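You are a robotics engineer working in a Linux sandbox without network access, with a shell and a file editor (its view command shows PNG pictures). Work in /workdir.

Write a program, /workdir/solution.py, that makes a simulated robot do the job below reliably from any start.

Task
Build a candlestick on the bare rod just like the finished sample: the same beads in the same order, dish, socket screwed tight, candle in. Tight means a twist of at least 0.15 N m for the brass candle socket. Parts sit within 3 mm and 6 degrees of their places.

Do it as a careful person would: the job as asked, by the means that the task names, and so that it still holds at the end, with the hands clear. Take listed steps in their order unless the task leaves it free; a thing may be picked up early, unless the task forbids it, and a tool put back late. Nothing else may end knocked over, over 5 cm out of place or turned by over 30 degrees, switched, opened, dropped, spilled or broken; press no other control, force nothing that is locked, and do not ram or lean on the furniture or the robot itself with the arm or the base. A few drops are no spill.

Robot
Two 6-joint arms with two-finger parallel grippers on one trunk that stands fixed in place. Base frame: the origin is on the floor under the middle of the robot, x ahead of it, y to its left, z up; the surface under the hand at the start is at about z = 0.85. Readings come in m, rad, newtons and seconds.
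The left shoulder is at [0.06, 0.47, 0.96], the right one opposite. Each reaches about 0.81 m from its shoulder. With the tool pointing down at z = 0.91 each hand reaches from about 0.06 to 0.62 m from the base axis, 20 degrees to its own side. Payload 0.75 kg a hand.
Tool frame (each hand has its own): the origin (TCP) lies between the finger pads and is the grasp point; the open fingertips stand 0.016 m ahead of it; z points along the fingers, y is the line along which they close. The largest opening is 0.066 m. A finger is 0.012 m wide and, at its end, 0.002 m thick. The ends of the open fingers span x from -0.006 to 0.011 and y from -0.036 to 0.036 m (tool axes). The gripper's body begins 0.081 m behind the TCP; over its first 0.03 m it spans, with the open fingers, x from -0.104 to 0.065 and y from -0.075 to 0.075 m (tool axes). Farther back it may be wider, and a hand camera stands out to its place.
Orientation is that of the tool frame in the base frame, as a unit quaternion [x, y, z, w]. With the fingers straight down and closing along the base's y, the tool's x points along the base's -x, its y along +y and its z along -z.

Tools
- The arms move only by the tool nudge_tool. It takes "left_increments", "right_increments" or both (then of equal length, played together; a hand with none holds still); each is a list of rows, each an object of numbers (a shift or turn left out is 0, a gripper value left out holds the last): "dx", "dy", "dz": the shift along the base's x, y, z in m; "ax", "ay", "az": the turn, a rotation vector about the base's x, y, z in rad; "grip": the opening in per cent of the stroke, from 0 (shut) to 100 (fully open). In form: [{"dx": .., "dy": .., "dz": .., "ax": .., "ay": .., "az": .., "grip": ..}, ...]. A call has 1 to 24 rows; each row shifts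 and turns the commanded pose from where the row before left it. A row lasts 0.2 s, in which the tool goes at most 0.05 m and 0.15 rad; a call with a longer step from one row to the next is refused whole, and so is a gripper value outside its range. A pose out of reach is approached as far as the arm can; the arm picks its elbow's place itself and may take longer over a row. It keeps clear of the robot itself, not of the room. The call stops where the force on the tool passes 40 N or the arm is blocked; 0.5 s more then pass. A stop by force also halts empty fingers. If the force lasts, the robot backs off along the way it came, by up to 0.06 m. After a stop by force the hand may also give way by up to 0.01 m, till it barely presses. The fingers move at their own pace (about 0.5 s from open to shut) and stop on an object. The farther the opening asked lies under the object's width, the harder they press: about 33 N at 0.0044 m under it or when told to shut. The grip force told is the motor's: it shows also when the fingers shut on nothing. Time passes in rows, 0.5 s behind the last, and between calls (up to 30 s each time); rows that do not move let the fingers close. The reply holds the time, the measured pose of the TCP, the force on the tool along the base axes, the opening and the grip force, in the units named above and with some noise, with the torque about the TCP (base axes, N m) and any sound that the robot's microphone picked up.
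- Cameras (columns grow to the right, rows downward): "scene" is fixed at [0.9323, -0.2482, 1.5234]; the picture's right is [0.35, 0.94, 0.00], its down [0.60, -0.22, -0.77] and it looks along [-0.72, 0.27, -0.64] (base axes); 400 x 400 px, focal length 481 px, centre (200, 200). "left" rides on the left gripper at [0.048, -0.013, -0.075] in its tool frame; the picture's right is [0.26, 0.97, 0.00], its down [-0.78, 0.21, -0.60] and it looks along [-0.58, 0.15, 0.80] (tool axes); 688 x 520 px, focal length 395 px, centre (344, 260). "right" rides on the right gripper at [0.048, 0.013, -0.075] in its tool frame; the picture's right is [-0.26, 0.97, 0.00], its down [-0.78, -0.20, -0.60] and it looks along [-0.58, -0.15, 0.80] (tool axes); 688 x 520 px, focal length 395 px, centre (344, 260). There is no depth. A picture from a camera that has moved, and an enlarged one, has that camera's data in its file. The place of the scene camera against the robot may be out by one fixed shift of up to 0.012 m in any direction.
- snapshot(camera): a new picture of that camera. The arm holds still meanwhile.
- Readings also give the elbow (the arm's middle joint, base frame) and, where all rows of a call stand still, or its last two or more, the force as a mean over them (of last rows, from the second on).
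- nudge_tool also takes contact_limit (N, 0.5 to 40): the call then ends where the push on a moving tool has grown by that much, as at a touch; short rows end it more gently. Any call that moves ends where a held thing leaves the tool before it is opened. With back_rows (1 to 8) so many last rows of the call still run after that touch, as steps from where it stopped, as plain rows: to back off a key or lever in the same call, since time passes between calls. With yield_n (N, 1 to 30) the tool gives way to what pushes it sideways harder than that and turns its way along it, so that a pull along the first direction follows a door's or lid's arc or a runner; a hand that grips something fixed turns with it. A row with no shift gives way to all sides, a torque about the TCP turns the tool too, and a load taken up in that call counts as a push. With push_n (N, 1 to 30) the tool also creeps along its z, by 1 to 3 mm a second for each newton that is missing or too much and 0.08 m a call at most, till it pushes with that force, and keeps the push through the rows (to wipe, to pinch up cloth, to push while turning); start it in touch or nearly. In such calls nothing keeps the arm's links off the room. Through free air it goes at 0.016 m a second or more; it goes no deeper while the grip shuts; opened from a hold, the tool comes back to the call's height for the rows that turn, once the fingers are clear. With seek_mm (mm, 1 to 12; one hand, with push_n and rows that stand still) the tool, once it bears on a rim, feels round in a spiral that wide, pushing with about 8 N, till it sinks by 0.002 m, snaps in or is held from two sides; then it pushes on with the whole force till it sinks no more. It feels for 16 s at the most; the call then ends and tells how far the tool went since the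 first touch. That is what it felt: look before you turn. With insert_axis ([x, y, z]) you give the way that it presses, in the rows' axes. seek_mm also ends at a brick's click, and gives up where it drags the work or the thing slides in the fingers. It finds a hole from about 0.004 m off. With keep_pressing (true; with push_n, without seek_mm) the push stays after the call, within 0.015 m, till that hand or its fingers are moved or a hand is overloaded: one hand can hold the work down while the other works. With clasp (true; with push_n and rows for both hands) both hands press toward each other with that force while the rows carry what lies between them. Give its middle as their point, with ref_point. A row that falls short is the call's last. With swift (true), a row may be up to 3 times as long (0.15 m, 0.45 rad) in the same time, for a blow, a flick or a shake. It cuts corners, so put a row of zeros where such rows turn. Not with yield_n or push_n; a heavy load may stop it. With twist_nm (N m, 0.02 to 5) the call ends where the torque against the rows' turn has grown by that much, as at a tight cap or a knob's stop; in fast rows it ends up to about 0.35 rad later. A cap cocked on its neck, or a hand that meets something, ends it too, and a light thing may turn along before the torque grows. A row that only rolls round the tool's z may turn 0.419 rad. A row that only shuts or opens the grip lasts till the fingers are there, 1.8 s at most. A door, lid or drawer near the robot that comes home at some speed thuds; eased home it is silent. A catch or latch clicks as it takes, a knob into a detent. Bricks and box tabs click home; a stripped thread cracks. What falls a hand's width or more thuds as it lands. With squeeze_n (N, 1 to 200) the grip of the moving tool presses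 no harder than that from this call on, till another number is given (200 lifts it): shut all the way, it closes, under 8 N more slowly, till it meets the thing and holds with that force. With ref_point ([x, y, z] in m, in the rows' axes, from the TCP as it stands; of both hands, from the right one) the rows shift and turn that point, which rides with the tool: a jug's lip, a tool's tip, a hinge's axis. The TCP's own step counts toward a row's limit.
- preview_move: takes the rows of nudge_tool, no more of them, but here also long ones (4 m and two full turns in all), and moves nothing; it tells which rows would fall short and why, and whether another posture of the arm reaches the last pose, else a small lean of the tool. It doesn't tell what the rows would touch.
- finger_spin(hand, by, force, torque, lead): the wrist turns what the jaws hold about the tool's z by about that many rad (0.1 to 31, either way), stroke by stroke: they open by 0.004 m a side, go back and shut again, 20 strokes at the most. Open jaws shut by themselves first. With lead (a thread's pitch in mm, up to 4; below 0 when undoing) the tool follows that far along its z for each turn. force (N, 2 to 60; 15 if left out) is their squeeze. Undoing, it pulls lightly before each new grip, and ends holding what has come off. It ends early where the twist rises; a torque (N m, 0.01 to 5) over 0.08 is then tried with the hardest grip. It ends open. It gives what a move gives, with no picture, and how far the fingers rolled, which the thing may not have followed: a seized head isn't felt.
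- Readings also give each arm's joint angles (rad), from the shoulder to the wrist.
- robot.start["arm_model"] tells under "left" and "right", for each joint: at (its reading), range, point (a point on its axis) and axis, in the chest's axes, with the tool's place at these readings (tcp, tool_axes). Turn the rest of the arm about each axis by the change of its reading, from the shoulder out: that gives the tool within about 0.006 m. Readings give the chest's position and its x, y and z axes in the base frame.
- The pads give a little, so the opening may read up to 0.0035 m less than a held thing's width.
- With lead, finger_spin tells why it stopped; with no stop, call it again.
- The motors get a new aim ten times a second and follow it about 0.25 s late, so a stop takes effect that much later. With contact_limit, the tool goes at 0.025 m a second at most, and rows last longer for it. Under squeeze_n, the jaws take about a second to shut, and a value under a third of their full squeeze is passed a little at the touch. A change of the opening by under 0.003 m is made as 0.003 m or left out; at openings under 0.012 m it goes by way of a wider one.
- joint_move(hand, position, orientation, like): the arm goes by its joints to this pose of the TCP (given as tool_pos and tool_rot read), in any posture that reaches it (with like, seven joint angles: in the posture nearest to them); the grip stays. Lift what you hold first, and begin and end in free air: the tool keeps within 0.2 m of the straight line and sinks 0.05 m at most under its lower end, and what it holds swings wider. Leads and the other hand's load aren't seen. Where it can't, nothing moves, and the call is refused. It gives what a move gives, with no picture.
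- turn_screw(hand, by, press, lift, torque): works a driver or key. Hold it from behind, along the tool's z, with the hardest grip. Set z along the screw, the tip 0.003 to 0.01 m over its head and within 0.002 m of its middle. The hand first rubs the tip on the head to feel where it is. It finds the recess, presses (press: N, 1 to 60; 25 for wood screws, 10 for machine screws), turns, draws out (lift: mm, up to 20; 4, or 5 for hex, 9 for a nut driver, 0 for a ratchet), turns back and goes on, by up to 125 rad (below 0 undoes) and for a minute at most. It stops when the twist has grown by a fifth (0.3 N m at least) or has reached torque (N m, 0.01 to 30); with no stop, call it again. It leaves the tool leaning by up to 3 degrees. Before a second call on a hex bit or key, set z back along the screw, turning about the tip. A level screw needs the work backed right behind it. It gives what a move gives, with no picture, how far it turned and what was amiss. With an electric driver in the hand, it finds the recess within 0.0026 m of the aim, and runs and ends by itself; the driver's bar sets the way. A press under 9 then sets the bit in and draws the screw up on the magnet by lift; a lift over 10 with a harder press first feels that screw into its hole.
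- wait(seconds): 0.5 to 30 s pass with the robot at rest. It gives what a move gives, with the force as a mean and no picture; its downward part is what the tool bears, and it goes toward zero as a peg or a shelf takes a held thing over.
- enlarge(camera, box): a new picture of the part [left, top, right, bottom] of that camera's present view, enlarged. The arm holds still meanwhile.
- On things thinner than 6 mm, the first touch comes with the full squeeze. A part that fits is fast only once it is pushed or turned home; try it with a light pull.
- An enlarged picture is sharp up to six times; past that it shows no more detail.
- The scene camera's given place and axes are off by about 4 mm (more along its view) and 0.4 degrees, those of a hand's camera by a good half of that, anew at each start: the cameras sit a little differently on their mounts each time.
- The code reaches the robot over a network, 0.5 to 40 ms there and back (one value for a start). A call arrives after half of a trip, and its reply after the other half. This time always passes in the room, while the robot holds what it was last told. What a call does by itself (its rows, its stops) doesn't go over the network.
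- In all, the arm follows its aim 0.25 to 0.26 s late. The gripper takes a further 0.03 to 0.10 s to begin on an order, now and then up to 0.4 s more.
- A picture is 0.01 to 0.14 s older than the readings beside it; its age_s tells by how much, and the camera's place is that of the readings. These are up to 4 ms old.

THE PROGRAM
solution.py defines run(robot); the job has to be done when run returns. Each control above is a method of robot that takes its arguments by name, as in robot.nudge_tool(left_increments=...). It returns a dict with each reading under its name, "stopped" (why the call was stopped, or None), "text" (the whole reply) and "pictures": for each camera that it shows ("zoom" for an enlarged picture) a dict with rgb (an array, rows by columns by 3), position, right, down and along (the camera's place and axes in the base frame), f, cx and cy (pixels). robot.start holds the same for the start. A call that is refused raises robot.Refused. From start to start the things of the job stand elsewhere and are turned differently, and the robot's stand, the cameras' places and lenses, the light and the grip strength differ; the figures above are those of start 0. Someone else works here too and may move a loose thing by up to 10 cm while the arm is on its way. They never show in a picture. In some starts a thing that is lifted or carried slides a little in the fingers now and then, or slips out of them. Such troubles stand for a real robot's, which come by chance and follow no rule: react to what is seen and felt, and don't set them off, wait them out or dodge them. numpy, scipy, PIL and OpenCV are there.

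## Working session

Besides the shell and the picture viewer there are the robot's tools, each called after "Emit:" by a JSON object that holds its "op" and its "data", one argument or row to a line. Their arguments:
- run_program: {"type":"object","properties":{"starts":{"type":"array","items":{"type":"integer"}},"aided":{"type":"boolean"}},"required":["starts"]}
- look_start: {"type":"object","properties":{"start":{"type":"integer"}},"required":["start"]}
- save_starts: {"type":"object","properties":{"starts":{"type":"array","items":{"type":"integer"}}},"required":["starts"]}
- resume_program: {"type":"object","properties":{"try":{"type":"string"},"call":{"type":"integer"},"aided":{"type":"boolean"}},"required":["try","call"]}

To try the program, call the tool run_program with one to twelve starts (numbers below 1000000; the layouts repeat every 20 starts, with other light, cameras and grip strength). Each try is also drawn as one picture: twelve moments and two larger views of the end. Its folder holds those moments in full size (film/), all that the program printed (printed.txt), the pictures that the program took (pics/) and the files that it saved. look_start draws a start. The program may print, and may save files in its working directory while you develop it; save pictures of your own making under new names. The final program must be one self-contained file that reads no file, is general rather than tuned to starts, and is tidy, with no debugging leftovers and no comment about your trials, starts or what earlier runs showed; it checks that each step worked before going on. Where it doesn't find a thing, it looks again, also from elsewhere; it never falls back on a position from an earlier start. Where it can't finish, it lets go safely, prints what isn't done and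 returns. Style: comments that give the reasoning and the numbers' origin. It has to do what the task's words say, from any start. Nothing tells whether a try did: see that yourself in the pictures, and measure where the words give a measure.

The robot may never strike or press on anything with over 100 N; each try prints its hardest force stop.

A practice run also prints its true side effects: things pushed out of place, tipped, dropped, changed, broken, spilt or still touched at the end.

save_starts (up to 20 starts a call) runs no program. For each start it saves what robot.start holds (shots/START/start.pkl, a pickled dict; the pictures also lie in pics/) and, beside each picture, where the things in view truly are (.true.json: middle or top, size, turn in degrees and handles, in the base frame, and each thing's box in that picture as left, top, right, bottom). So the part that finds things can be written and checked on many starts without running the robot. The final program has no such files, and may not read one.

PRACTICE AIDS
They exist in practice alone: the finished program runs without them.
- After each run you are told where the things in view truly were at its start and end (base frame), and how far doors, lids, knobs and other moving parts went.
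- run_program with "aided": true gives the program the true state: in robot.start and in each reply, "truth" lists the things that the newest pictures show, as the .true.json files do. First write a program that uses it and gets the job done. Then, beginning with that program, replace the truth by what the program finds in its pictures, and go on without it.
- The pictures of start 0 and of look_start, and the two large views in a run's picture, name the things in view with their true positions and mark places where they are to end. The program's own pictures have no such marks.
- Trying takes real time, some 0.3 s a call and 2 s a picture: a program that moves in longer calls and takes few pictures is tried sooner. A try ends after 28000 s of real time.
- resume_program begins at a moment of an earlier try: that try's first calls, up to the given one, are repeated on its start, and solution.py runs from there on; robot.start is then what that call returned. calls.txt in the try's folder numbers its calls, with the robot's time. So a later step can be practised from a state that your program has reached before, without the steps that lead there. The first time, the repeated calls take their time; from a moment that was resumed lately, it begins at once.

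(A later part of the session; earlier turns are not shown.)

```bash
cd /workdir; cat src/p3_arm.py src/p4_plan.py
```

```text
# ----------------------------------------------------------------------------------------
# The arms: geometry, the errors of their readings, and moving against joint friction.
# ----------------------------------------------------------------------------------------

TIP = 0.016                     # the fingertips stand this far ahead of the TCP
OPEN = 0.066
ROW = ("dx", "dy", "dz", "ax", "ay", "az")
JOINTS = [0, 1, 3, 4, 5, 6]     # of the seven readings, the third is a dummy
CAMERA_PLACE = {"left": np.array([0.0477, -0.0125, -0.0749]), "right": np.array([0.0477, 0.0125, -0.0749])}
# Half the width of each joint's dead band (rad), measured by moving it to and fro.
DEAD_BAND = np.array([2.5, 18, 8, 3, 4, 3]) * 0.001
# How far each joint rests below its command (rad per N m of the arm's own weight), and how
# stiffly it follows it (N m per rad); both from commands set against readings.
SAG = np.array([0, 3.3, 1.3, 8, 5, 0]) * 0.001
STIFFNESS = np.array([43, 105, 144, 10, 37, 10])


def about(axis, a):
    """Rotation matrices about y (1) or z (2), for an array of angles."""
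    i, j = (axis + 1) % 3, (axis + 2) % 3
    R = np.zeros(np.shape(a) + (3, 3))
    R[..., axis, axis] = 1
    R[..., i, i] = R[..., j, j] = np.cos(a)
    R[..., j, i] = np.sin(a)
    R[..., i, j] = -np.sin(a)
    return R


def tool_axes(yaw, tilt):
    """Fingers down and closing level, then tipped by `tilt` toward the heading `yaw`."""
    return about(2, yaw) @ about(1, np.pi - np.asarray(tilt))


def wrap(a):
    return (a + np.pi) % (2 * np.pi) - np.pi


def picture_axes(picture):
    return Rotation.from_matrix(np.c_[picture["right"], picture["down"], picture["along"]]).as_matrix()


def finger_bodies(width):
    """Each finger as two convex bodies (tool frame): from its tip to its knee, and on to its root."""
    bodies = []
    for side in (-1, 1):
        tip = [(x, y, TIP) for x in (-0.001, 0.0093) for y in (0, 0.002)]
        knee = [(x, y, -0.040) for x in (-0.022, 0.027) for y in (0.002, 0.025)]
        root = [(x, y, z) for x, z in ((-0.027, -0.055), (0.036, -0.046), (0.036, -0.060), (-0.02, -0.081), (0.02, -0.081))
                for y in (0.002, 0.028)]
        for body in (tip + knee, knee + root):
            bodies.append((np.array(body) + [0, width / 2, 0]) * [1, side, 1])
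    return bodies


class Arm:
    """One arm. Its joint angles q are: heading, upper arm's lean, elbow, roll, pitch, roll.

    "Read" poses are those that the motors tell; p and R are the true ones, in the frame in
    which the table is level at TABLE.
    """

    # How large the errors tend to be: joint offsets (6, rad), give under weight (4, rad per
    # N m), the camera's turn (3, rad), the shoulder's shift (3, m), the camera's shift (3, m).
    SPREAD = 0.001 * np.array([20, 8, 12, 40, 20, 40, 0.3, 1.5, 2, 5, 4, 4, 2, 3, 3, 2, 2, 2, 2])

    def __init__(self, robot, name):
        self.robot, self.name = robot, name
        start, model = robot.start, robot.start["arm_model"][name]
        chest = np.array(start["chest position"])
        points = np.array(model["point"])[JOINTS] + chest
        tcp = np.array(model["tcp"]) + chest
        self.shoulder = points[1]
        self.links = np.linalg.norm([points[2] - points[1], points[4] - points[2], tcp - points[4]], axis=1)
        q = self.joints_for(tcp, np.array(model["tool_axes"]).T)[0]
        self.signs = np.sign(np.sum(self.jacobian(q)[3:].T * np.array(model["axis"])[JOINTS], axis=1))
        self.zero = q - self.signs * np.array(model["at"])[JOINTS]
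        self.limits = np.sort(self.zero[:, None] + self.signs[:, None] * np.array(model["range"])[JOINTS])

        picture = start["pictures"][name]
        R = Rotation.from_quat(start[name + "_tool_rot"]).as_matrix()
        self.white = white_of(picture["rgb"])
        self.camera_axes = R.T @ picture_axes(picture)
        # The TCP's reading and the camera's place differ by a fixed bias of a millimetre or so.
        self.bias = start[name + "_tool_pos"] - (picture["position"] - R @ CAMERA_PLACE[name])
        self.errors, self.calibrated = np.zeros(len(self.SPREAD)), False
        self.lead = np.zeros(6)         # where each joint's command lies in its dead band
        self.readings = 1
        self.load = None                # the Thing in the fingers, in the tool's frame
        self.push = 0.0                 # the force with which it is to press down
        self.note(start)
        # The commanded pose can't be read. It follows the rows exactly, and where it began
        # is averaged from the places at which the joints come to rest.
        self.command, self.rests = self.pose_for(self.q + self.strain(self.q)), 1
        self.open_view = self.view_of(picture)

    # --- geometry

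    def chain(self, q):
        """Elbow, wrist, TCP, and the frames after the forearm, its roll, and at the tool."""
        q = np.asarray(q)
        heading = about(2, q[..., 0])
        elbow = self.shoulder + self.links[0] * (heading @ about(1, q[..., 1]))[..., 2]
        forearm = heading @ about(1, q[..., 1] + q[..., 2])
        wrist = elbow + self.links[1] * forearm[..., 2]
        rolled = forearm @ about(2, q[..., 3])
        R = rolled @ about(1, q[..., 4]) @ about(2, q[..., 5])
        return elbow, wrist, wrist + self.links[2] * R[..., 2], forearm, rolled, R

    def pose_for(self, q):
        chain = self.chain(q)
        return chain[2], chain[5]

    def jacobian(self, q):
        elbow, wrist, p, forearm, rolled, R = self.chain(q)
        axes = np.array([UP, forearm[:, 1], forearm[:, 1], forearm[:, 2], rolled[:, 1], R[:, 2]])
        return np.vstack([np.cross(axes, p - [self.shoulder, self.shoulder, elbow, wrist, wrist, wrist]).T, axes.T])

    def joints_for(self, p, R):
        """Joint angles (elbow up) for a pose, and the length by which the arm could still stretch."""
        a, b, c = self.links
        d = p - c * R[..., 2] - self.shoulder
        far = np.linalg.norm(d, axis=-1)
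        heading = np.arctan2(d[..., 1], d[..., 0])
        bend = np.arccos(np.clip((far ** 2 - a * a - b * b) / (2 * a * b), -1, 1))
        lean = np.arccos(d[..., 2] / far) - np.arctan2(b * np.sin(bend), a + b * np.cos(bend))
        W = np.swapaxes(about(2, heading) @ about(1, lean + bend), -1, -2) @ R
        return np.stack([heading, lean, bend, np.arctan2(W[..., 1, 2], W[..., 0, 2]),
                         np.arccos(np.clip(W[..., 2, 2], -1, 1)),
                         np.arctan2(W[..., 2, 1], -W[..., 2, 0])], axis=-1), a + b - far

    def weight(self, q):
        """The torque of the arm's own weight about each joint."""
        elbow, wrist, _, forearm, rolled, R = self.chain(q)
        # The links as point masses (kg), as usual for an arm of this size.
        upper = (0.8, 0.3 * self.shoulder + 0.7 * elbow)
        lower = (0.7, (elbow + wrist) / 2)
        hand = (0.9, wrist + 0.08 * R[..., 2] - 0.015 * R[..., 0])
        torques = [sum(np.sum(np.cross(at - pivot, -9.81 * mass * UP) * axis, -1) for mass, at in masses)
                   for pivot, axis, masses in ((self.shoulder, forearm[..., 1], (upper, lower, hand)),
                                               (elbow, forearm[..., 1], (lower, hand)),
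                                               (wrist, forearm[..., 2], (hand,)),
                                               (wrist, rolled[..., 1], (hand,)))]
        return np.stack([0 * torques[0], *torques, 0 * torques[0]], -1)

    def joint_errors(self, q, errors):
        """True minus read joint angles: a fixed offset, and a give in step with the weight's torque."""
        return errors[:6] + self.weight(q) * np.r_[0, errors[6:10], 0]

    def strain(self, q):
        """How far the commands have to lie off these joint angles to bear the arm and to push."""
        return -SAG * self.weight(q) - self.push * self.jacobian(q)[2] / STIFFNESS

    def true_pose(self, p, R, errors=None):
        """Where the tool truly is when it is read at p, R."""
        errors = self.errors if errors is None else errors
        q = self.joints_for(p, R)[0]
        (p0, R0), (p1, R1) = self.pose_for(q), self.pose_for(q + self.joint_errors(q, errors))
        return p + p1 - p0 + errors[13:16], R1 @ np.swapaxes(R0, -1, -2) @ R

    def read_joints(self, p, R):
        """The joint readings at which the tool is truly at p, R."""
        true = self.joints_for(p - self.errors[13:16], R)[0]
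        return true - self.joint_errors(true - self.joint_errors(true, self.errors), self.errors)

    def camera_pose(self, p, R, errors=None):
        """The camera's true place and axes when the tool is read at p, R."""
        errors = self.errors if errors is None else errors
        p, R = self.true_pose(p, R, errors)
        return p + R @ (CAMERA_PLACE[self.name] + errors[16:]), R @ turn(errors[10:13]) @ self.camera_axes

    # --- readings and pictures

    def note(self, reply):
        n = self.name
        self.q = self.zero + self.signs * np.array(reply[n + "_joint angles"])[JOINTS]
        self.width = reply[n + "_gripper_width"]
        self.force = np.array(reply.get(n + "_mean force", reply[n + "_ft_force"]))  #DEV
        self.twist = reply[n + "_wrist_torque"][2]      # what resists a clockwise turn
        # The joints tell the tool's orientation with less noise than its own reading has,
        # once their zeros have been averaged from many readings.
        p = reply[n + "_tool_pos"] - self.bias
        self.readings += 1
        drift = wrap(self.joints_for(p, Rotation.from_quat(reply[n + "_tool_rot"]).as_matrix())[0] - self.q)
        self.zero += drift / min(self.readings, 30)
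        self.set_read(p, self.pose_for(self.q + drift / min(self.readings, 30))[1])
        return reply

    def set_read(self, p, R):
        self.read = p, R
        self.p, self.R = self.true_pose(p, R)

    def pose(self):
        """The tool's present place, yaw and tilt."""
        yaw = np.arctan2(-self.R[0, 1], self.R[1, 1])
        return np.r_[self.p, yaw, np.arctan2(self.R[:2, 2] @ [np.cos(yaw), np.sin(yaw)], -self.R[2, 2])]

    def heading(self, places):
        """The direction in which these places lie from the shoulder."""
        return np.arctan2(places[..., 1] - self.shoulder[1], places[..., 0] - self.shoulder[0])

    def view_of(self, picture):
        R = picture_axes(picture) @ self.camera_axes.T
        self.set_read(picture["position"] - R @ CAMERA_PLACE[self.name], R)
        view = View(picture, self, self.read)
        for body in finger_bodies(self.width):
            view.block(self.p + body @ self.R.T, view.f * 0.009)
        view.keep()
        return view

    def look(self):
        return self.view_of(self.robot.snapshot(camera=self.name)["pictures"][self.name])

    def would_see(self, poses, points):
        """From each pose, which points the camera would see past the open fingers, and how far off."""
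        R = tool_axes(poses[:, 3], poses[:, 4])
        local = (points - poses[:, None, :3]) @ R - CAMERA_PLACE[self.name]
        local = local @ self.camera_axes
        pixels = self.open_view.centre + self.open_view.f * local[..., :2] / np.maximum(local[..., 2:], 0.001)
        # 25 px from the fingers and the picture's edge leave room for a part and for errors.
        free = cv2.erode(self.open_view.kept, np.ones((51, 51)), borderValue=0)
        return pick(free, np.clip(pixels, -9, 9000)) > 0.5, np.linalg.norm(local, axis=2)

    def bodies(self):
        """The arm as convex bodies, for what it hides from the other cameras."""
        boxes = [grid((-0.036, 0.036), (-0.075, 0.075), (-0.081, -0.12)),
                 grid((-0.104, 0.065), (-0.03, 0.03), (-0.07, -0.15))]
        elbow, wrist = self.chain(self.q)[:2]
        cube = grid(*[(-0.035, 0.035)] * 3)
        links = [np.vstack([a + cube, b + cube]) for a, b in ((elbow, wrist), (wrist, (wrist + self.p) / 2))]
        return [self.p + body @ self.R.T for body in finger_bodies(self.width) + boxes] + links

    # --- moving

    def send(self, rows, **options):
        reply = self.note(self.robot.nudge_tool(**{self.name + "_increments": rows}, **options))
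        p, R = self.command
        for row in rows:
            step = np.array([row.get(key, 0) for key in ROW])
            p, R = p + step[:3], turn(step[3:]) @ R
        self.command = p, R
        if reply["stopped"]:            # the robot then takes the measured pose as its command
            self.command, self.rests, self.push, self.lead = self.read, 2, 0.0, np.zeros(6)
        return reply

    def steer(self, changes, **options):
        """Takes the joints' commands through these changes from where they are, a row or more each."""
        p, R = self.pose_for(self.joints_for(*self.command)[0] + np.vstack([np.zeros(6), changes]))
        rows = []
        for shift, twist in zip(np.diff(p, axis=0), rotvec(R[1:] @ np.swapaxes(R[:-1], 1, 2))):
            n = int(max(np.linalg.norm(shift) / 0.048, np.linalg.norm(twist) / 0.145)) + 1
            rows += [dict(zip(ROW, (np.r_[shift, twist] / n).tolist()))] * n
        for i in range(0, len(rows), 24):
            reply = self.send(rows[i:i + 24], **options)
            if reply["stopped"]:
                break
        return reply

    def press(self, force):
        """Changes the force with which the tool presses on what it rests on."""
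        before, self.push = self.strain(self.q), force
        return self.steer(np.arange(1, 5)[:, None] / 4 * (self.strain(self.q) - before))

    def rest(self, seconds=0.5):
        return self.note(self.robot.wait(seconds=seconds))

    def grip(self, width, **options):
        return self.send([{"grip": float(np.clip(100 * width / OPEN, 0, 100))}], **options)

    def follow(self, changes, least=0.0015, **options):
        """Takes the joints through these changes from their present angles, one row each.

        A joint stays put till its command has crossed its dead band, so the command leads
        by that much. Joints that are to move by less than `least` are left alone.
        """
        start = self.q.copy()
        changes = changes * (np.abs(changes).max(axis=0) > least)
        lead, turning_point, commands = self.lead.copy(), np.zeros(6), [self.lead.copy()]
        for change, ahead in zip(changes, np.vstack([changes[1:], changes[-1:]])):
            way = np.sign(ahead - turning_point) * (np.abs(ahead - turning_point) > least)
            lead = np.where(way != 0, way * DEAD_BAND, lead)
            turning_point = np.where(way != 0, ahead, turning_point)
            commands.append(change + lead)
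        strains = [self.strain(start + change) - self.strain(start) for change in changes]
        reply = self.steer(np.array(commands[1:]) - commands[0] + strains, **options)
        if reply["stopped"]:
            return reply
        # A joint that slid has its command at the band's edge; one that didn't is short of it.
        moved = self.q - start
        slid = (np.abs(changes).max(axis=0) > 0.03) | (moved * lead > 0.002 * DEAD_BAND)
        short = np.clip(commands[-1] - moved, -0.9 * DEAD_BAND, 0.9 * DEAD_BAND)
        self.lead = np.where(slid, np.sign(lead) * DEAD_BAND, short)
        if slid[1] and slid[2] and not self.push and np.abs(changes[-1, :5]).max() > 0.1:
            self.rests += 1
            (p, R), (p1, R1) = self.command, self.pose_for(self.joints_for(*self.read)[0] + self.lead + self.strain(self.q))
            self.command = p + (p1 - p) / min(self.rests, 15), turn(rotvec(R1 @ R.T) / min(self.rests, 15)) @ R
        return reply

    def through(self, p, R, **options):
        """Takes the tool through these true poses."""
        return self.follow(wrap(self.read_joints(p, R) - self.joints_for(*self.read)[0]), **options)

    def straight(self, p, R=None, step=0.02, **options):
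        """Moves the tool on a straight line, in rows of about `step`."""
        twist = np.zeros(3) if R is None else rotvec(R @ self.R.T)
        n = int(max(np.linalg.norm(p - self.p) / step, np.linalg.norm(twist) / (5 * step))) + 1
        s = np.arange(1, n + 1)[:, None] / n
        return self.through(self.p + s * (p - self.p), turn(s * twist) @ self.R, **options)

    def adjust(self, shift, twist, upright, shoulder=True):
        """A small move, by those joints that make it most surely.

        Taking up a dead band jolts the tool by about a fifth of the band, and a joint's travel
        is good to a sixth, so it can be better to leave a joint alone. `upright` weighs an
        error in height against one to the side; 0.02 rad weigh as much as 1 mm.
        """
        weights = np.array([1, 1, upright, 0.05, 0.05, 0.02])
        J, wanted = self.jacobian(self.q) * weights[:, None], np.r_[shift, twist] * weights
        options_by_cost = []
        for free in itertools.product((0, 1), {0, shoulder}, *[(0, 1)] * 4):
            K = J * free
            change = np.linalg.solve(K.T @ K + np.diag(np.sum(J ** 2, axis=0)) / 400, K.T @ wanted)
            doubt = free * (np.abs(np.sign(change) * DEAD_BAND - self.lead) / 10 + np.abs(change) / 6 + 0.0003)
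            options_by_cost.append((np.sum((J @ change - wanted) ** 2) + np.sum((J * doubt) ** 2), change))
        change = min(options_by_cost, key=lambda option: option[0])[1]
        return self.glide(change, np.linalg.norm(shift))

    def glide(self, change, length):
        """Changes the joint angles evenly, at 15 mm a second."""
        n = int(length / 0.003) + 2
        return self.follow(np.arange(1, n + 1)[:, None] / n * change, least=0.0002)

    def sink(self, distance):
        """Lowers the tool by the shoulder alone. At the rod's height that is nearly straight down."""
        return self.glide(-distance / self.jacobian(self.q)[2, 1] * np.eye(6)[1], abs(distance))

    def line_up(self, p, R, near=0.0008, tries=6):
        """Brings the tool to where the shoulder alone will take it down through p."""
        for attempt in range(tries + 1):
            arc = self.jacobian(self.q)[:3, 1]
            shift = p - self.p - (p - self.p)[2] * arc / arc[2]
            if flat(shift) < near or attempt == tries:
                return flat(shift)
            self.adjust(shift, rotvec(R @ self.R.T), upright=0.25, shoulder=False)

    def settle(self, p, R, near=0.001, height=0.002, level=0.015, tries=5):
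        """Corrects what a move has left over, till the tool is this near its aim."""
        for _ in range(tries):
            shift, twist = p - self.p, rotvec(R @ self.R.T)
            if flat(shift) < near and abs(shift[2]) < height and flat(twist) < level:
                break
            if self.adjust(shift, twist, upright=near / height)["stopped"]:
                break


def box_around(picture, t, R, points):
    """The box of a camera's view, in its own proportions, that holds these points."""
    size = np.array(picture["rgb"].shape[1::-1], float)
    local = (np.reshape(points, (-1, 3)) - t) @ R
    u = [picture["cx"], picture["cy"]] + picture["f"] * local[:, :2] / np.maximum(local[:, 2:], 0.01)
    half = size / 2 * np.clip((np.ptp(u, axis=0) / size).max(), 1 / 6, 1)      # sharp up to six times
    middle = np.clip((u.min(0) + u.max(0)) / 2, half, size - half)
    return np.r_[middle - half, middle + half].round(1).tolist()


# ----------------------------------------------------------------------------------------
# Keeping clear: the room is a list of upright cylinders (x, y, radius, top), the hand a
# cloud of points, the arm's links a row of balls. A pose is (x, y, z, yaw, tilt).
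# ----------------------------------------------------------------------------------------

def hand_points(width):
    """Points over the gripper's surface, some 12 mm apart (tool frame)."""
    points = [grid(np.linspace(-0.036, 0.036, 6), np.linspace(-0.075, 0.075, 11), (-0.081, -0.11)),     # rail
              grid((-0.104, -0.084, -0.064), (-0.025, 0, 0.025), (-0.081, -0.11, -0.14)),               # block
              grid((0.042, 0.065), (-0.025, 0, 0.025), (-0.068, -0.095))]                               # camera
    for body in finger_bodies(width)[::2]:
        for s in (0, 0.15, 0.3, 0.5, 0.75, 1, 1.25):
            corners = body[:4] + s * (body[4:] - body[:4])
            points += [corners, (corners[:2] + corners[2:]) / 2]
    for body in finger_bodies(width)[1::2]:
        points.append(body[4:])
    return np.vstack(points)


def cloud_of(arm, width=None):
    """The hand's points with those of its load."""
    points = hand_points(arm.width if width is None else width)
    return points if arm.load is None else np.vstack([points, arm.load.points()])


def gap_to(points, cylinders):
    """Distance from each set of points (n x m x 3) to the nearest cylinder."""
    if not len(cylinders):
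        return np.full(len(points), 1.0)
    x, y, radius, top = np.array(cylinders, np.float32).T
    points = points.astype(np.float32)[..., None]
    beside = np.hypot(points[..., 0, :] - x, points[..., 1, :] - y) - radius
    above = points[..., 2, :] - top
    gap = np.hypot(np.maximum(beside, 0), np.maximum(above, 0)) + np.minimum(np.maximum(beside, above), 0)
    return gap.min(axis=(1, 2))


def reach_margin(arm, poses):
    """How much reach each pose leaves (m; below 0 there is none), a joint's last 0.1 rad as 0.01 m."""
    poses = np.atleast_2d(poses)
    q, stretch = arm.joints_for(poses[:, :3], tool_axes(poses[:, 3], poses[:, 4]))
    room = np.minimum(q - arm.limits[:, 0], arm.limits[:, 1] - q)[:, [0, 1, 3, 4, 5]].min(axis=1)
    # The wrist must not come near straight, where its two rolls whirl round.
    return np.min([stretch, 0.1 * room + 0.002, 0.1 * (q[:, 4] - 0.3)], axis=0)


def clearance(arm, poses, cloud, cylinders):
    """The least distance from hand, load and arm to the things on the table, for each pose."""
    poses = np.atleast_2d(poses)
    R = tool_axes(poses[:, 3], poses[:, 4])
    elbow, wrist, tcp = arm.chain(arm.joints_for(poses[:, :3], R)[0])[:3]
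    s = np.linspace(0, 1, 7)[:, None]
    balls = np.concatenate([elbow[:, None] + s * (wrist - elbow)[:, None],
                            wrist[:, None] + s[1:3] * 1.2 * (tcp - wrist)[:, None]], axis=1)
    return np.minimum(gap_to(poses[:, None, :3] + cloud @ np.swapaxes(R, 1, 2), cylinders),
                      gap_to(balls, cylinders) - 0.045)


def between(corners, step):
    """Poses along the legs between corners, the first left out; a radian counts as 0.25 m."""
    poses = []
    for a, b in zip(corners[:-1], corners[1:]):
        n = int(max(np.linalg.norm((b - a)[:3]), 0.25 * np.linalg.norm((b - a)[3:])) / step) + 1
        poses.append(a + np.arange(1, n + 1)[:, None] / n * (b - a))
    return np.vstack(poses)


def find_way(arm, start, goal, cloud, cylinders):
    """The corners of a short way between two poses that keeps clear of all things, or None."""
    ends = np.array([start, goal])
    end_gaps = clearance(arm, ends, cloud, cylinders)
    end_reach = reach_margin(arm, ends).min()

    def room_on(corners):
        poses = between(corners, 0.012)
        if reach_margin(arm, poses).min() < min(0.008, end_reach - 0.002):
            return 0
        if poses[:, 2].min() < min(start[2], goal[2], TABLE + 0.09) - 0.001:
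            return 0
        # An end may lie near a thing; from there the room only has to grow with the distance.
        away = np.linalg.norm(poses[:, None, :3] - ends[:, :3], axis=2)
        funnel = (end_gaps - 0.002 + 0.25 * np.maximum(away - 0.012, 0)).min(axis=1)
        gaps = clearance(arm, poses, cloud, cylinders)
        return gaps[gaps < funnel].min(initial=1)

    def raised(pose, z, back):
        return np.r_[pose[:2] + back * unit((arm.shoulder - pose[:3])[:2]), max(z, pose[2]), pose[3:]]

    ways = [[start, goal]]
    for z in TABLE + np.array([0.09, 0.13, 0.17, 0.21, 0.25, 0.30]):
        for back in (0, 0.06):
            a, b = raised(start, z, back), raised(goal, z, back)
            ways += [[start, a, goal], [start, b, goal], [start, a, b, goal]]
    random = np.random.default_rng(0)
    for _ in range(200):
        via = (start + goal) / 2 + random.normal(size=5) * [0.09, 0.12, 0.06, 0.4, 0.15]
        via[2] = max(via[2], TABLE + 0.1)
        a, b = (raised(end, end[2] + random.choice([0, 0.05, 0.1]), random.choice([0, 0, 0.05])) for end in ends)
        ways.append([start, a, via, b, goal])
    ways.sort(key=lambda way: np.linalg.norm(np.diff(way, axis=0) * [1, 1, 1, 0.1, 0.1], axis=1).sum() + 0.02 * len(way))
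    # 25 mm covers what the arm trails and sags on any way; 8 mm is the least that is tried.
    best, most = None, 0.008
    for way in ways:
        room = room_on(way)
        if room > most:
            best, most = way, room + 0.001
        if room > 0.025:
            break
    return best


def travel(arm, way):
    """Goes along a way at 0.12 m/s, slower into each corner so that the lagging arm doesn't cut it."""
    poses = []
    for a, b in zip(way[:-1], way[1:]):
        leg = between([a, b], 0.024)
        last = leg[-2] if len(leg) > 1 else a
        if np.abs(b - a).max() > 1e-6:
            poses += [leg[:-1], last + np.array([[0.55], [0.87], [1]]) * (b - last)]
    if not poses:
        return None
    poses = np.vstack(poses)
    return arm.through(poses[:, :3], tool_axes(poses[:, 3], poses[:, 4]))["stopped"]
```

```bash
cd /workdir; cat src/p5_room.py
```

```text
# ----------------------------------------------------------------------------------------
# The room: what stands where, and the calibration of arms and cameras against it.
# ----------------------------------------------------------------------------------------

FOOT_TOP = TABLE + SHAPES["foot"].height
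ROD_TOP = TABLE + 0.1778
ROD_RADIUS = 0.003
STACK_TOP = TABLE + 0.164       # the beads fill the rod up to here; the rest is for dish and socket
SAMPLE_TOP = TABLE + 0.262
# The socket drops 4 mm on to the rod before its thread takes; six turns of 1 mm seat it.
SOCKET_LOOSE, SOCKET_HOME = ROD_TOP - 0.004, ROD_TOP - 0.010
CANDLE_DEPTH = 0.018            # the sample's candle stands this deep in its socket
LOOSE = BEADS + ("candle", "socket", "dish")


class GiveUp(Exception):
    """The job can't be finished."""


class Overview:
    """The fixed camera."""

    # Its errors as described: the shift against the robot (m), and the turn (rad).
    SPREAD = np.array([0.008] * 3 + [0.006] * 3)

    def __init__(self, robot):
        self.robot, self.picture = robot, robot.start["pictures"]["scene"]
        self.white = white_of(self.picture["rgb"])
        self.read = np.array(self.picture["position"]), picture_axes(self.picture)
        self.errors, self.calibrated = np.zeros(6), False

    def camera_pose(self, t, R, errors=None):
        errors = self.errors if errors is None else errors
        return t + errors[:3], turn(errors[3:]) @ R

    def look(self):
        return View(self.robot.snapshot(camera="scene")["pictures"]["scene"], self, self.read)

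    def look_at(self, points):
        box = box_around(self.picture, *self.camera_pose(*self.read), points)
        return View(self.robot.enlarge(camera="scene", box=box)["pictures"]["zoom"], self, self.read)


class Thing:
    """Something that rests on the table, as last seen."""

    def __init__(self, kind, centre, axis=UP):
        self.kind, self.shape, self.centre, self.axis = kind, SHAPES[kind], np.array(centre), axis
        # Before it is measured: it rests on the table, but the candle may stand in its block.
        self.guess = np.r_[centre[:2], TABLE + self.shape.height / 2]
        self.doubt = [0.1, 0.1, 0.005 if kind == "candle" else 0.0001]

    def upright(self):
        return self.axis[2] > 0.98

    def points(self):
        return circles(self.shape.profile, self.centre, self.axis, 16).reshape(-1, 3)

    def cylinder(self):
        points = self.points()
        radius = np.linalg.norm(points[:, :2] - self.centre[:2], axis=1).max()
        return (*self.centre[:2], radius, points[:, 2].max())


def column(x, y, radius, top, bottom=TABLE):
    """The corners of an upright cylinder."""
    return circles([(radius, bottom), (radius, top)], np.array([x, y, 0]), UP, 16).reshape(-1, 3)


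def in_work_area(centres):
    """Where a hand could get at a thing."""
    x, y = centres[..., 0], centres[..., 1]
    return (x > 0.15) & (x < 0.72) & (np.abs(y) < 0.62)


def near(centre, radius):
    return lambda centres: np.linalg.norm(centres[..., :2] - centre[:2], axis=-1) < radius


def search(view, kind, allowed, count=3, axis=UP, height=None):
    """Fits of a part at the likeliest places, each with a merit from 0 to 1, the best first.

    With a calibrated camera the part has to rest on the table, which tests its size.
    """
    fits = []
    for centre, _ in candidates(view, kind, allowed, count, axis, height):
        if view.camera.calibrated:
            fit = fit_part(view, kind, centre, axis, (0.02, 0.02, 0.005 if kind == "candle" else 0.0015), 0.004, 0.003)
        else:
            fit = fit_part(view, kind, centre, axis, 0.02, 0.04, 0.006)
        inside, outside, _ = np.ravel(match(view, kind, fit.centre[None], fit.axis))
        fit.merit = fit.support * min(1, fit.seen / 0.5) * np.clip(1.5 * inside - 0.6 * outside * (kind not in GREY), 0, 1)
        # Its direction is known far better than its distance, which the table's height gives.
        if not (view.camera.calibrated and kind == "candle"):
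            fit.centre = view.t + (fit.centre - view.t) * (centre[2] - view.t[2]) / (fit.centre[2] - view.t[2])
        fits.append(fit)
    return sorted(fits, key=lambda fit: -fit.merit)


def along_axis(view, image, places, heights, sideways):
    """An image's values over places on the table, this far to the side of their axes (places x heights)."""
    places = np.atleast_2d(places) * [1, 1, 0]
    side = np.cross(UP, unit((view.t - places) * [1, 1, 0]))
    return pick(image, view.project((places + sideways * side)[:, None] + np.asarray(heights)[:, None] * UP))


def rod_likeness(view, places, heights, beside):
    """How much each place looks like having a thin brass rod over it."""
    left, middle, right = (np.mean([along_axis(view, view.like("rod"), places, heights, d + e) for e in (-0.001, 0, 0.001)], axis=0)
                           for d in (-beside, 0, beside))
    return np.clip(middle - np.maximum(left, right), 0, 1).mean(axis=1)


def fit_rod(view, xy, bottom):
    """Fits the rod's bare part, from a height up; the fit's centre is the tip."""
    length = (ROD_TOP - bottom) / MM
    shape = Shape([(3, 0), (3, length - 1.2), (1.9, length)])
    tip = np.r_[xy[:2], ROD_TOP]
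    shifts = np.arange(-0.008, 0.008, 0.0003)
    places = tip + shifts[:, None] * unit(np.cross(UP, tip - view.t))
    likeness = rod_likeness(view, places, np.linspace(bottom, ROD_TOP, 20), 0.0045)
    tip = places[np.argmax(np.convolve(likeness, np.ones(7), "same") * np.exp(-(shifts / 0.012) ** 2) - np.abs(shifts))]

    def edges_at(centre, axis, reach):
        points, normals, sorts = model_edges(view, shape, centre - shape.height / 2 * axis, axis, inner=False)
        real = (centre - points) @ axis < shape.height - 0.0005     # its lower end is no edge
        return points[real], normals[real], sorts[real]

    return fit_edges(view, "rod", edges_at, tip, UP, [0.0015] * 3 + [0.006] * 3, 0.0022 * view.f / view.depth(tip))


def likely_feet(view, level, allowed):
    """Places where a grey disc lies under beads that reach up to `level`, and a bare rod above."""
    places = grid(np.arange(0.15, 0.72, 0.004), np.arange(-0.62, 0.62, 0.004), [(TABLE + FOOT_TOP) / 2])
    places = places[allowed(places)]
    heights = np.linspace(FOOT_TOP + 0.005, ROD_TOP - 0.02, 14)
    beaded, bare = heights[heights < level], heights[heights > level + 0.01]
    coloured = np.max([view.like(kind) for kind in BEADS if kind != "black"], axis=0)
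    scores = np.zeros(len(places))
    for i in np.array_split(np.arange(len(places)), 4):
        if len(beaded):
            scores[i] += np.mean([along_axis(view, coloured, places[i], beaded, d) for d in (-0.012, 0, 0.012)], axis=0).sum(axis=1)
        if len(bare):
            scores[i] += rod_likeness(view, places[i], bare, 0.009) * len(bare)
    best = np.argsort(-scores)[:1500]
    inside, _, contrast = match(view, "foot", places[best], blur=3)
    return peaks(places[best], scores[best] / len(heights) * inside * contrast, 0.03, 0.03, 3)


def read_beads(view, foot):
    """The beads on a candlestick from the bottom up, or None where they don't add up.

    Each colour is sought along the axis as the camera sees it. There is one loose bead of
    each colour, so the colours that show most clearly are taken till the rod is full.
    """
    slope = (view.t[2] - TABLE - 0.1) / flat(view.t - foot)
    # Seen from above, a bead's front covers the axis lower down than the bead sits.
    heights = np.arange(FOOT_TOP - 0.012 * slope, STACK_TOP - 0.028 * slope, 0.0005)
    found = []
    for kind in BEADS:
        like = np.mean([along_axis(view, view.like(kind), foot, heights, d)[0] for d in (-0.008, -0.004, 0.004, 0.008)], axis=0)
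        like = np.convolve(like, np.ones(13) / 13, "same")          # over 6 mm, half the thinnest bead
        found.append((like.max(), heights[like > 0.9 * like.max()].mean() if like.max() else 0, kind))
    order, level = [], FOOT_TOP
    for clearness, height, kind in sorted(found, reverse=True):
        if clearness > 0.2 and level < STACK_TOP - 0.004:
            order.append((height, kind))
            level += SHAPES[kind].height
    return [kind for _, kind in sorted(order)] if abs(level - STACK_TOP) < 0.004 else None


class Sighting:
    """The direction in which a camera saw a thing's middle."""

    def __init__(self, view, thing, fit):
        self.camera, self.read, self.thing = view.camera, view.read, thing
        local = (fit.centre - view.t) @ view.R
        self.bearing = local[:2] / local[2]
        # An outline gives its middle to a third of a pixel, and its model is good to 0.15 mm.
        self.doubt = np.hypot(0.3 / view.f, 0.00015 / local[2]) / (fit.support * fit.seen)


def calibrate(cameras, sightings):
    """Finds the errors of arms and cameras, and the things' places, that suit all sightings.

    Gauss-Newton steps, in which sightings that miss count ever less: they are mistakes, or
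    the thing has been moved.
    """
    things = list(dict.fromkeys(s.thing for s in sightings))
    first = np.cumsum([0] + [len(camera.errors) for camera in cameras])
    spread = np.concatenate([camera.SPREAD for camera in cameras] + [thing.doubt for thing in things])
    for width in (100, 25, 8, 3, 2, 2):
        known = np.concatenate([camera.errors for camera in cameras] + [thing.centre - thing.guess for thing in things])
        normal, pull = np.diag(spread ** -2.0), -known / spread ** 2
        for camera, column in zip(cameras, first):
            own = [s for s in sightings if s.camera is camera]
            if not own:
                continue
            read = [np.array(part) for part in zip(*(s.read for s in own))]
            centres, bearings, doubts = (np.array(part) for part in zip(*((s.thing.centre, s.bearing, [s.doubt]) for s in own)))

            def misses(change, shift):
                t, R = camera.camera_pose(*read, camera.errors + change)
                local = np.einsum("ni,nij->nj", centres + shift - t, R)
                return (local[:, :2] / local[:, 2:] - bearings) / doubts

            miss, slopes = misses(0, 0), np.zeros((len(own), 2, len(spread)))
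            for i, change in enumerate(np.eye(len(camera.errors)) * 1e-5):
                slopes[:, :, column + i] = (misses(change, 0) - miss) / 1e-5
            places = first[-1] + 3 * np.array([things.index(s.thing) for s in own])
            for i, shift in enumerate(np.eye(3) * 1e-5):
                slopes[np.arange(len(own)), :, places + i] = (misses(0, shift) - miss) / 1e-5
            weighted = slopes / (1 + np.sum(miss ** 2, axis=1) / width ** 2)[:, None, None]
            normal += weighted.reshape(-1, len(spread)).T @ slopes.reshape(-1, len(spread))
            pull -= weighted.reshape(-1, len(spread)).T @ miss.ravel()
            if width == 2: log_misses(camera, own, miss)  #DEV
        step = np.linalg.solve(normal, pull)
        for camera, change in zip(cameras, np.split(step, first[1:])):
            camera.errors = camera.errors + change
        for thing, shift in zip(things, step[first[-1]:].reshape(-1, 3)):
            thing.centre = thing.centre + shift


class Room:
    """What is known of the table, kept up to date from every picture."""

    def __init__(self, robot):
        self.arms = [Arm(robot, name) for name in HANDS]
        self.scene = Overview(robot)
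        self.things = {}        # the loose parts on the table and the block, by kind
        self.cups = []
        self.foot = self.sample = None
        self.built = []         # the kinds on the rod, from the bottom up
        self.sightings = []

    # --- what stands in the way

    def level(self):
        """The height on which the next bead comes to rest."""
        return FOOT_TOP + sum(SHAPES[kind].height for kind in self.built if kind in BEADS)

    def seat(self, kind):
        """Where the middle of the next part comes to rest."""
        bottom = {"socket": SOCKET_LOOSE, "candle": self.top()[2] - CANDLE_DEPTH}.get(kind, self.level())
        return np.r_[self.foot.centre[:2], bottom + SHAPES[kind].height / 2]

    def top(self):
        """Where the next part goes on: the rod's tip, or the socket's mouth."""
        return np.r_[self.foot.centre[:2], SOCKET_HOME + SHAPES["socket"].height if "socket" in self.built else ROD_TOP]

    def fit_top(self, view, guess):
        if "socket" in self.built:
            half = SHAPES["socket"].height / 2 * UP
            fit = fit_part(view, "socket", guess - half, UP, (0.004, 0.004, 0.002), 0.006, 0.005)
            fit.centre = fit.centre + half
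            return fit
        return fit_rod(view, guess, max(ROD_TOP - 0.04, self.level() + 0.005))

    def candlestick(self):
        """The work so far, as cylinders."""
        if self.foot is None:
            return []
        x, y = self.foot.centre[:2]
        parts = [self.foot.cylinder(), (x, y, ROD_RADIUS, ROD_TOP), (x, y, 0.025, self.level())]
        tops = {"dish": self.level() + 0.009, "socket": ROD_TOP + 0.032, "candle": SAMPLE_TOP}
        return parts + [(x, y, SHAPES[kind].radius, top) for kind, top in tops.items() if kind in self.built]

    def the_sample(self):
        if self.sample is None:
            return []
        x, y = self.sample.centre[:2]
        return [self.sample.cylinder(), (x, y, 0.028, ROD_TOP), (x, y, 0.014, SAMPLE_TOP)]

    def obstacles(self, without=None):
        others = [thing.cylinder() for thing in [*self.things.values(), *self.cups] if thing is not without]
        return others + self.the_sample() + ([] if without is self.foot else self.candlestick())

    def hide_arms(self, view):
        for arm in self.arms:
            for body in arm.bodies():
                view.block(body, view.f * (0.0015 if arm.calibrated else 0.006))
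        view.keep()
        return view

    def hide_known(self, view, kind, centre=None):
        """Leaves free only what can be this kind: what other things show is theirs.

        Where the part's place is known, things behind it can't hide it.
        """
        view.clear()
        bodies = [thing.points() for thing in [*self.things.values(), *self.cups] if thing.kind != kind]
        bodies += [column(*cylinder) for cylinder in self.the_sample() + self.candlestick()]
        for body in bodies:
            if centre is None or flat(body.mean(axis=0) - view.t) < flat(centre - view.t):
                view.block(body)
        return view

    # --- finding things with the fixed camera

    def overview(self):
        return self.hide_arms(self.scene.look())

    def close_up(self, kind, centre, axis=UP):
        return self.hide_arms(self.scene.look_at(circles(SHAPES[kind].profile * 1.1 + [0.022, 0], centre, axis, 12)))

    def find_foot(self, view, level, other=None):
        """The foot whose beads reach up to `level`, leaving out the other foot, or None."""
        def allowed(places):
            return in_work_area(places) & (True if other is None else ~near(other.centre, 0.09)(places))

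        view.clear()
        for centre, _ in likely_feet(view, level, allowed):
            close = self.close_up("foot", centre)
            close.block(column(*centre[:2], 0.02 if level > FOOT_TOP else ROD_RADIUS, ROD_TOP, FOOT_TOP))
            fits = search(close, "foot", near(centre, 0.035), 2)
            if fits and fits[0].merit > 0.3:
                return Thing("foot", fits[0].centre)
        return None

    def find_part(self, view, kind):
        """Tries the likeliest places of the whole view in close-ups; tells whether it is found."""
        self.things.pop(kind, None)
        best = None
        for centre, _ in candidates(self.hide_known(view, kind), kind, in_work_area, 3):
            close = self.hide_known(self.close_up(kind, centre), kind, centre)
            for fit in search(close, kind, near(centre, 0.02), 1):
                log("  find", kind, fit.centre * 1e3, "merit %.2f" % fit.merit)  #DEV
                if fit.merit > (best[1].merit if best else 0.35):
                    best = close, fit
            if best and best[1].merit > 0.8:
                break
        if best:
            self.record(kind, *best)
        return bool(best)

    def find_cups(self, view):
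        self.cups = []
        self.hide_known(view, "cup")
        for _ in range(6):
            for centre, score in candidates(view, "cup", lambda centres: centres[:, 0] > 0.3, 1):
                if score > 0.3:
                    self.cups.append(Thing("cup", centre))
                    view.block(self.cups[-1].points(), 2)

    def record(self, kind, view, fit, same=0.003):
        """Notes a sighting; a thing that is farther than `same` from its place has been moved."""
        if kind not in self.things or flat(fit.centre - self.things[kind].centre) > same:
            self.things[kind] = Thing(kind, fit.centre)
        if kind in LOOSE and fit.support > 0.6 and fit.seen > 0.55:
            self.sightings.append(Sighting(view, self.things[kind], fit))

    def survey(self):
        """Finds everything, the things with the plainest colours first."""
        view = self.overview()
        self.sample = self.find_foot(view, STACK_TOP)
        self.foot = self.find_foot(view, FOOT_TOP, self.sample)
        self.find_cups(view)
        for kind in LOOSE:
            if kind not in self.things:
                self.find_part(view, kind)
        for centre, score in candidates(self.hide_known(view, "block"), "block", in_work_area, 1):
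            self.things["block"] = Thing("block", centre)

    def stands(self, view, foot):
        """Whether a candlestick is still in its place, as far as the view shows."""
        view.clear()
        view.block(column(*foot.centre[:2], 0.025, ROD_TOP, FOOT_TOP))
        fit = fit_part(view, "foot", foot.centre, UP, (0.004, 0.004, 0.001), 0.002, 0.006)
        log("  stands seen %.2f sup %.2f" % (fit.seen, fit.support), (fit.centre - foot.centre) * 1e3)  #DEV
        return fit.seen < 0.3 or (fit.support > 0.45 and flat(fit.centre - foot.centre) < 0.005)

    def check(self):
        """Looks whether everything is still in its place, and finds what isn't."""
        view = self.overview()
        if not self.stands(view, self.sample):
            self.sample = self.find_foot(view, STACK_TOP, self.foot) or self.sample
        if not self.stands(view, self.foot):
            self.foot = self.find_foot(view, self.level(), self.sample) or self.foot
        for kind in LOOSE:
            thing = self.things.get(kind)
            if thing:
                self.hide_known(view, kind, thing.centre)
                fit = fit_part(view, kind, thing.centre, thing.axis, 0.001, 0.002, 0.005)
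                inside = match(view, kind, thing.centre[None], thing.axis)[0][0]
                if inside < 0.7: log("  check", kind, "seen %.2f sup %.2f inside %.2f" % (fit.seen, fit.support, inside), (fit.centre - thing.centre) * 1e3)  #DEV
                if fit.seen > 0.5 and inside < 0.4:
                    self.find_part(view, kind)

    # --- looking with the hands

    def observe(self, view, kinds):
        """Looks for known things in a hand's view, and improves the calibration by them.

        An arm that isn't calibrated yet may see them 60 mm off their places.
        """
        fits, rough = {}, not view.camera.calibrated
        for kind in kinds:
            thing = self.things.get(kind)
            if thing and thing.upright() and view.shows(thing.centre, -60 * rough):
                if not rough:
                    self.hide_known(view, kind, thing.centre)
                for fit in search(view, kind, near(thing.centre, 0.06 if rough else 0.015), 1):
                    if fit.merit > 0.55:
                        self.record(kind, view, fit, same=1 if rough else 0.005)
                        fits[kind] = fit
        calibrate([*self.arms, self.scene], self.sightings)
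        for arm in self.arms:
            arm.set_read(*arm.read)
        return fits
```

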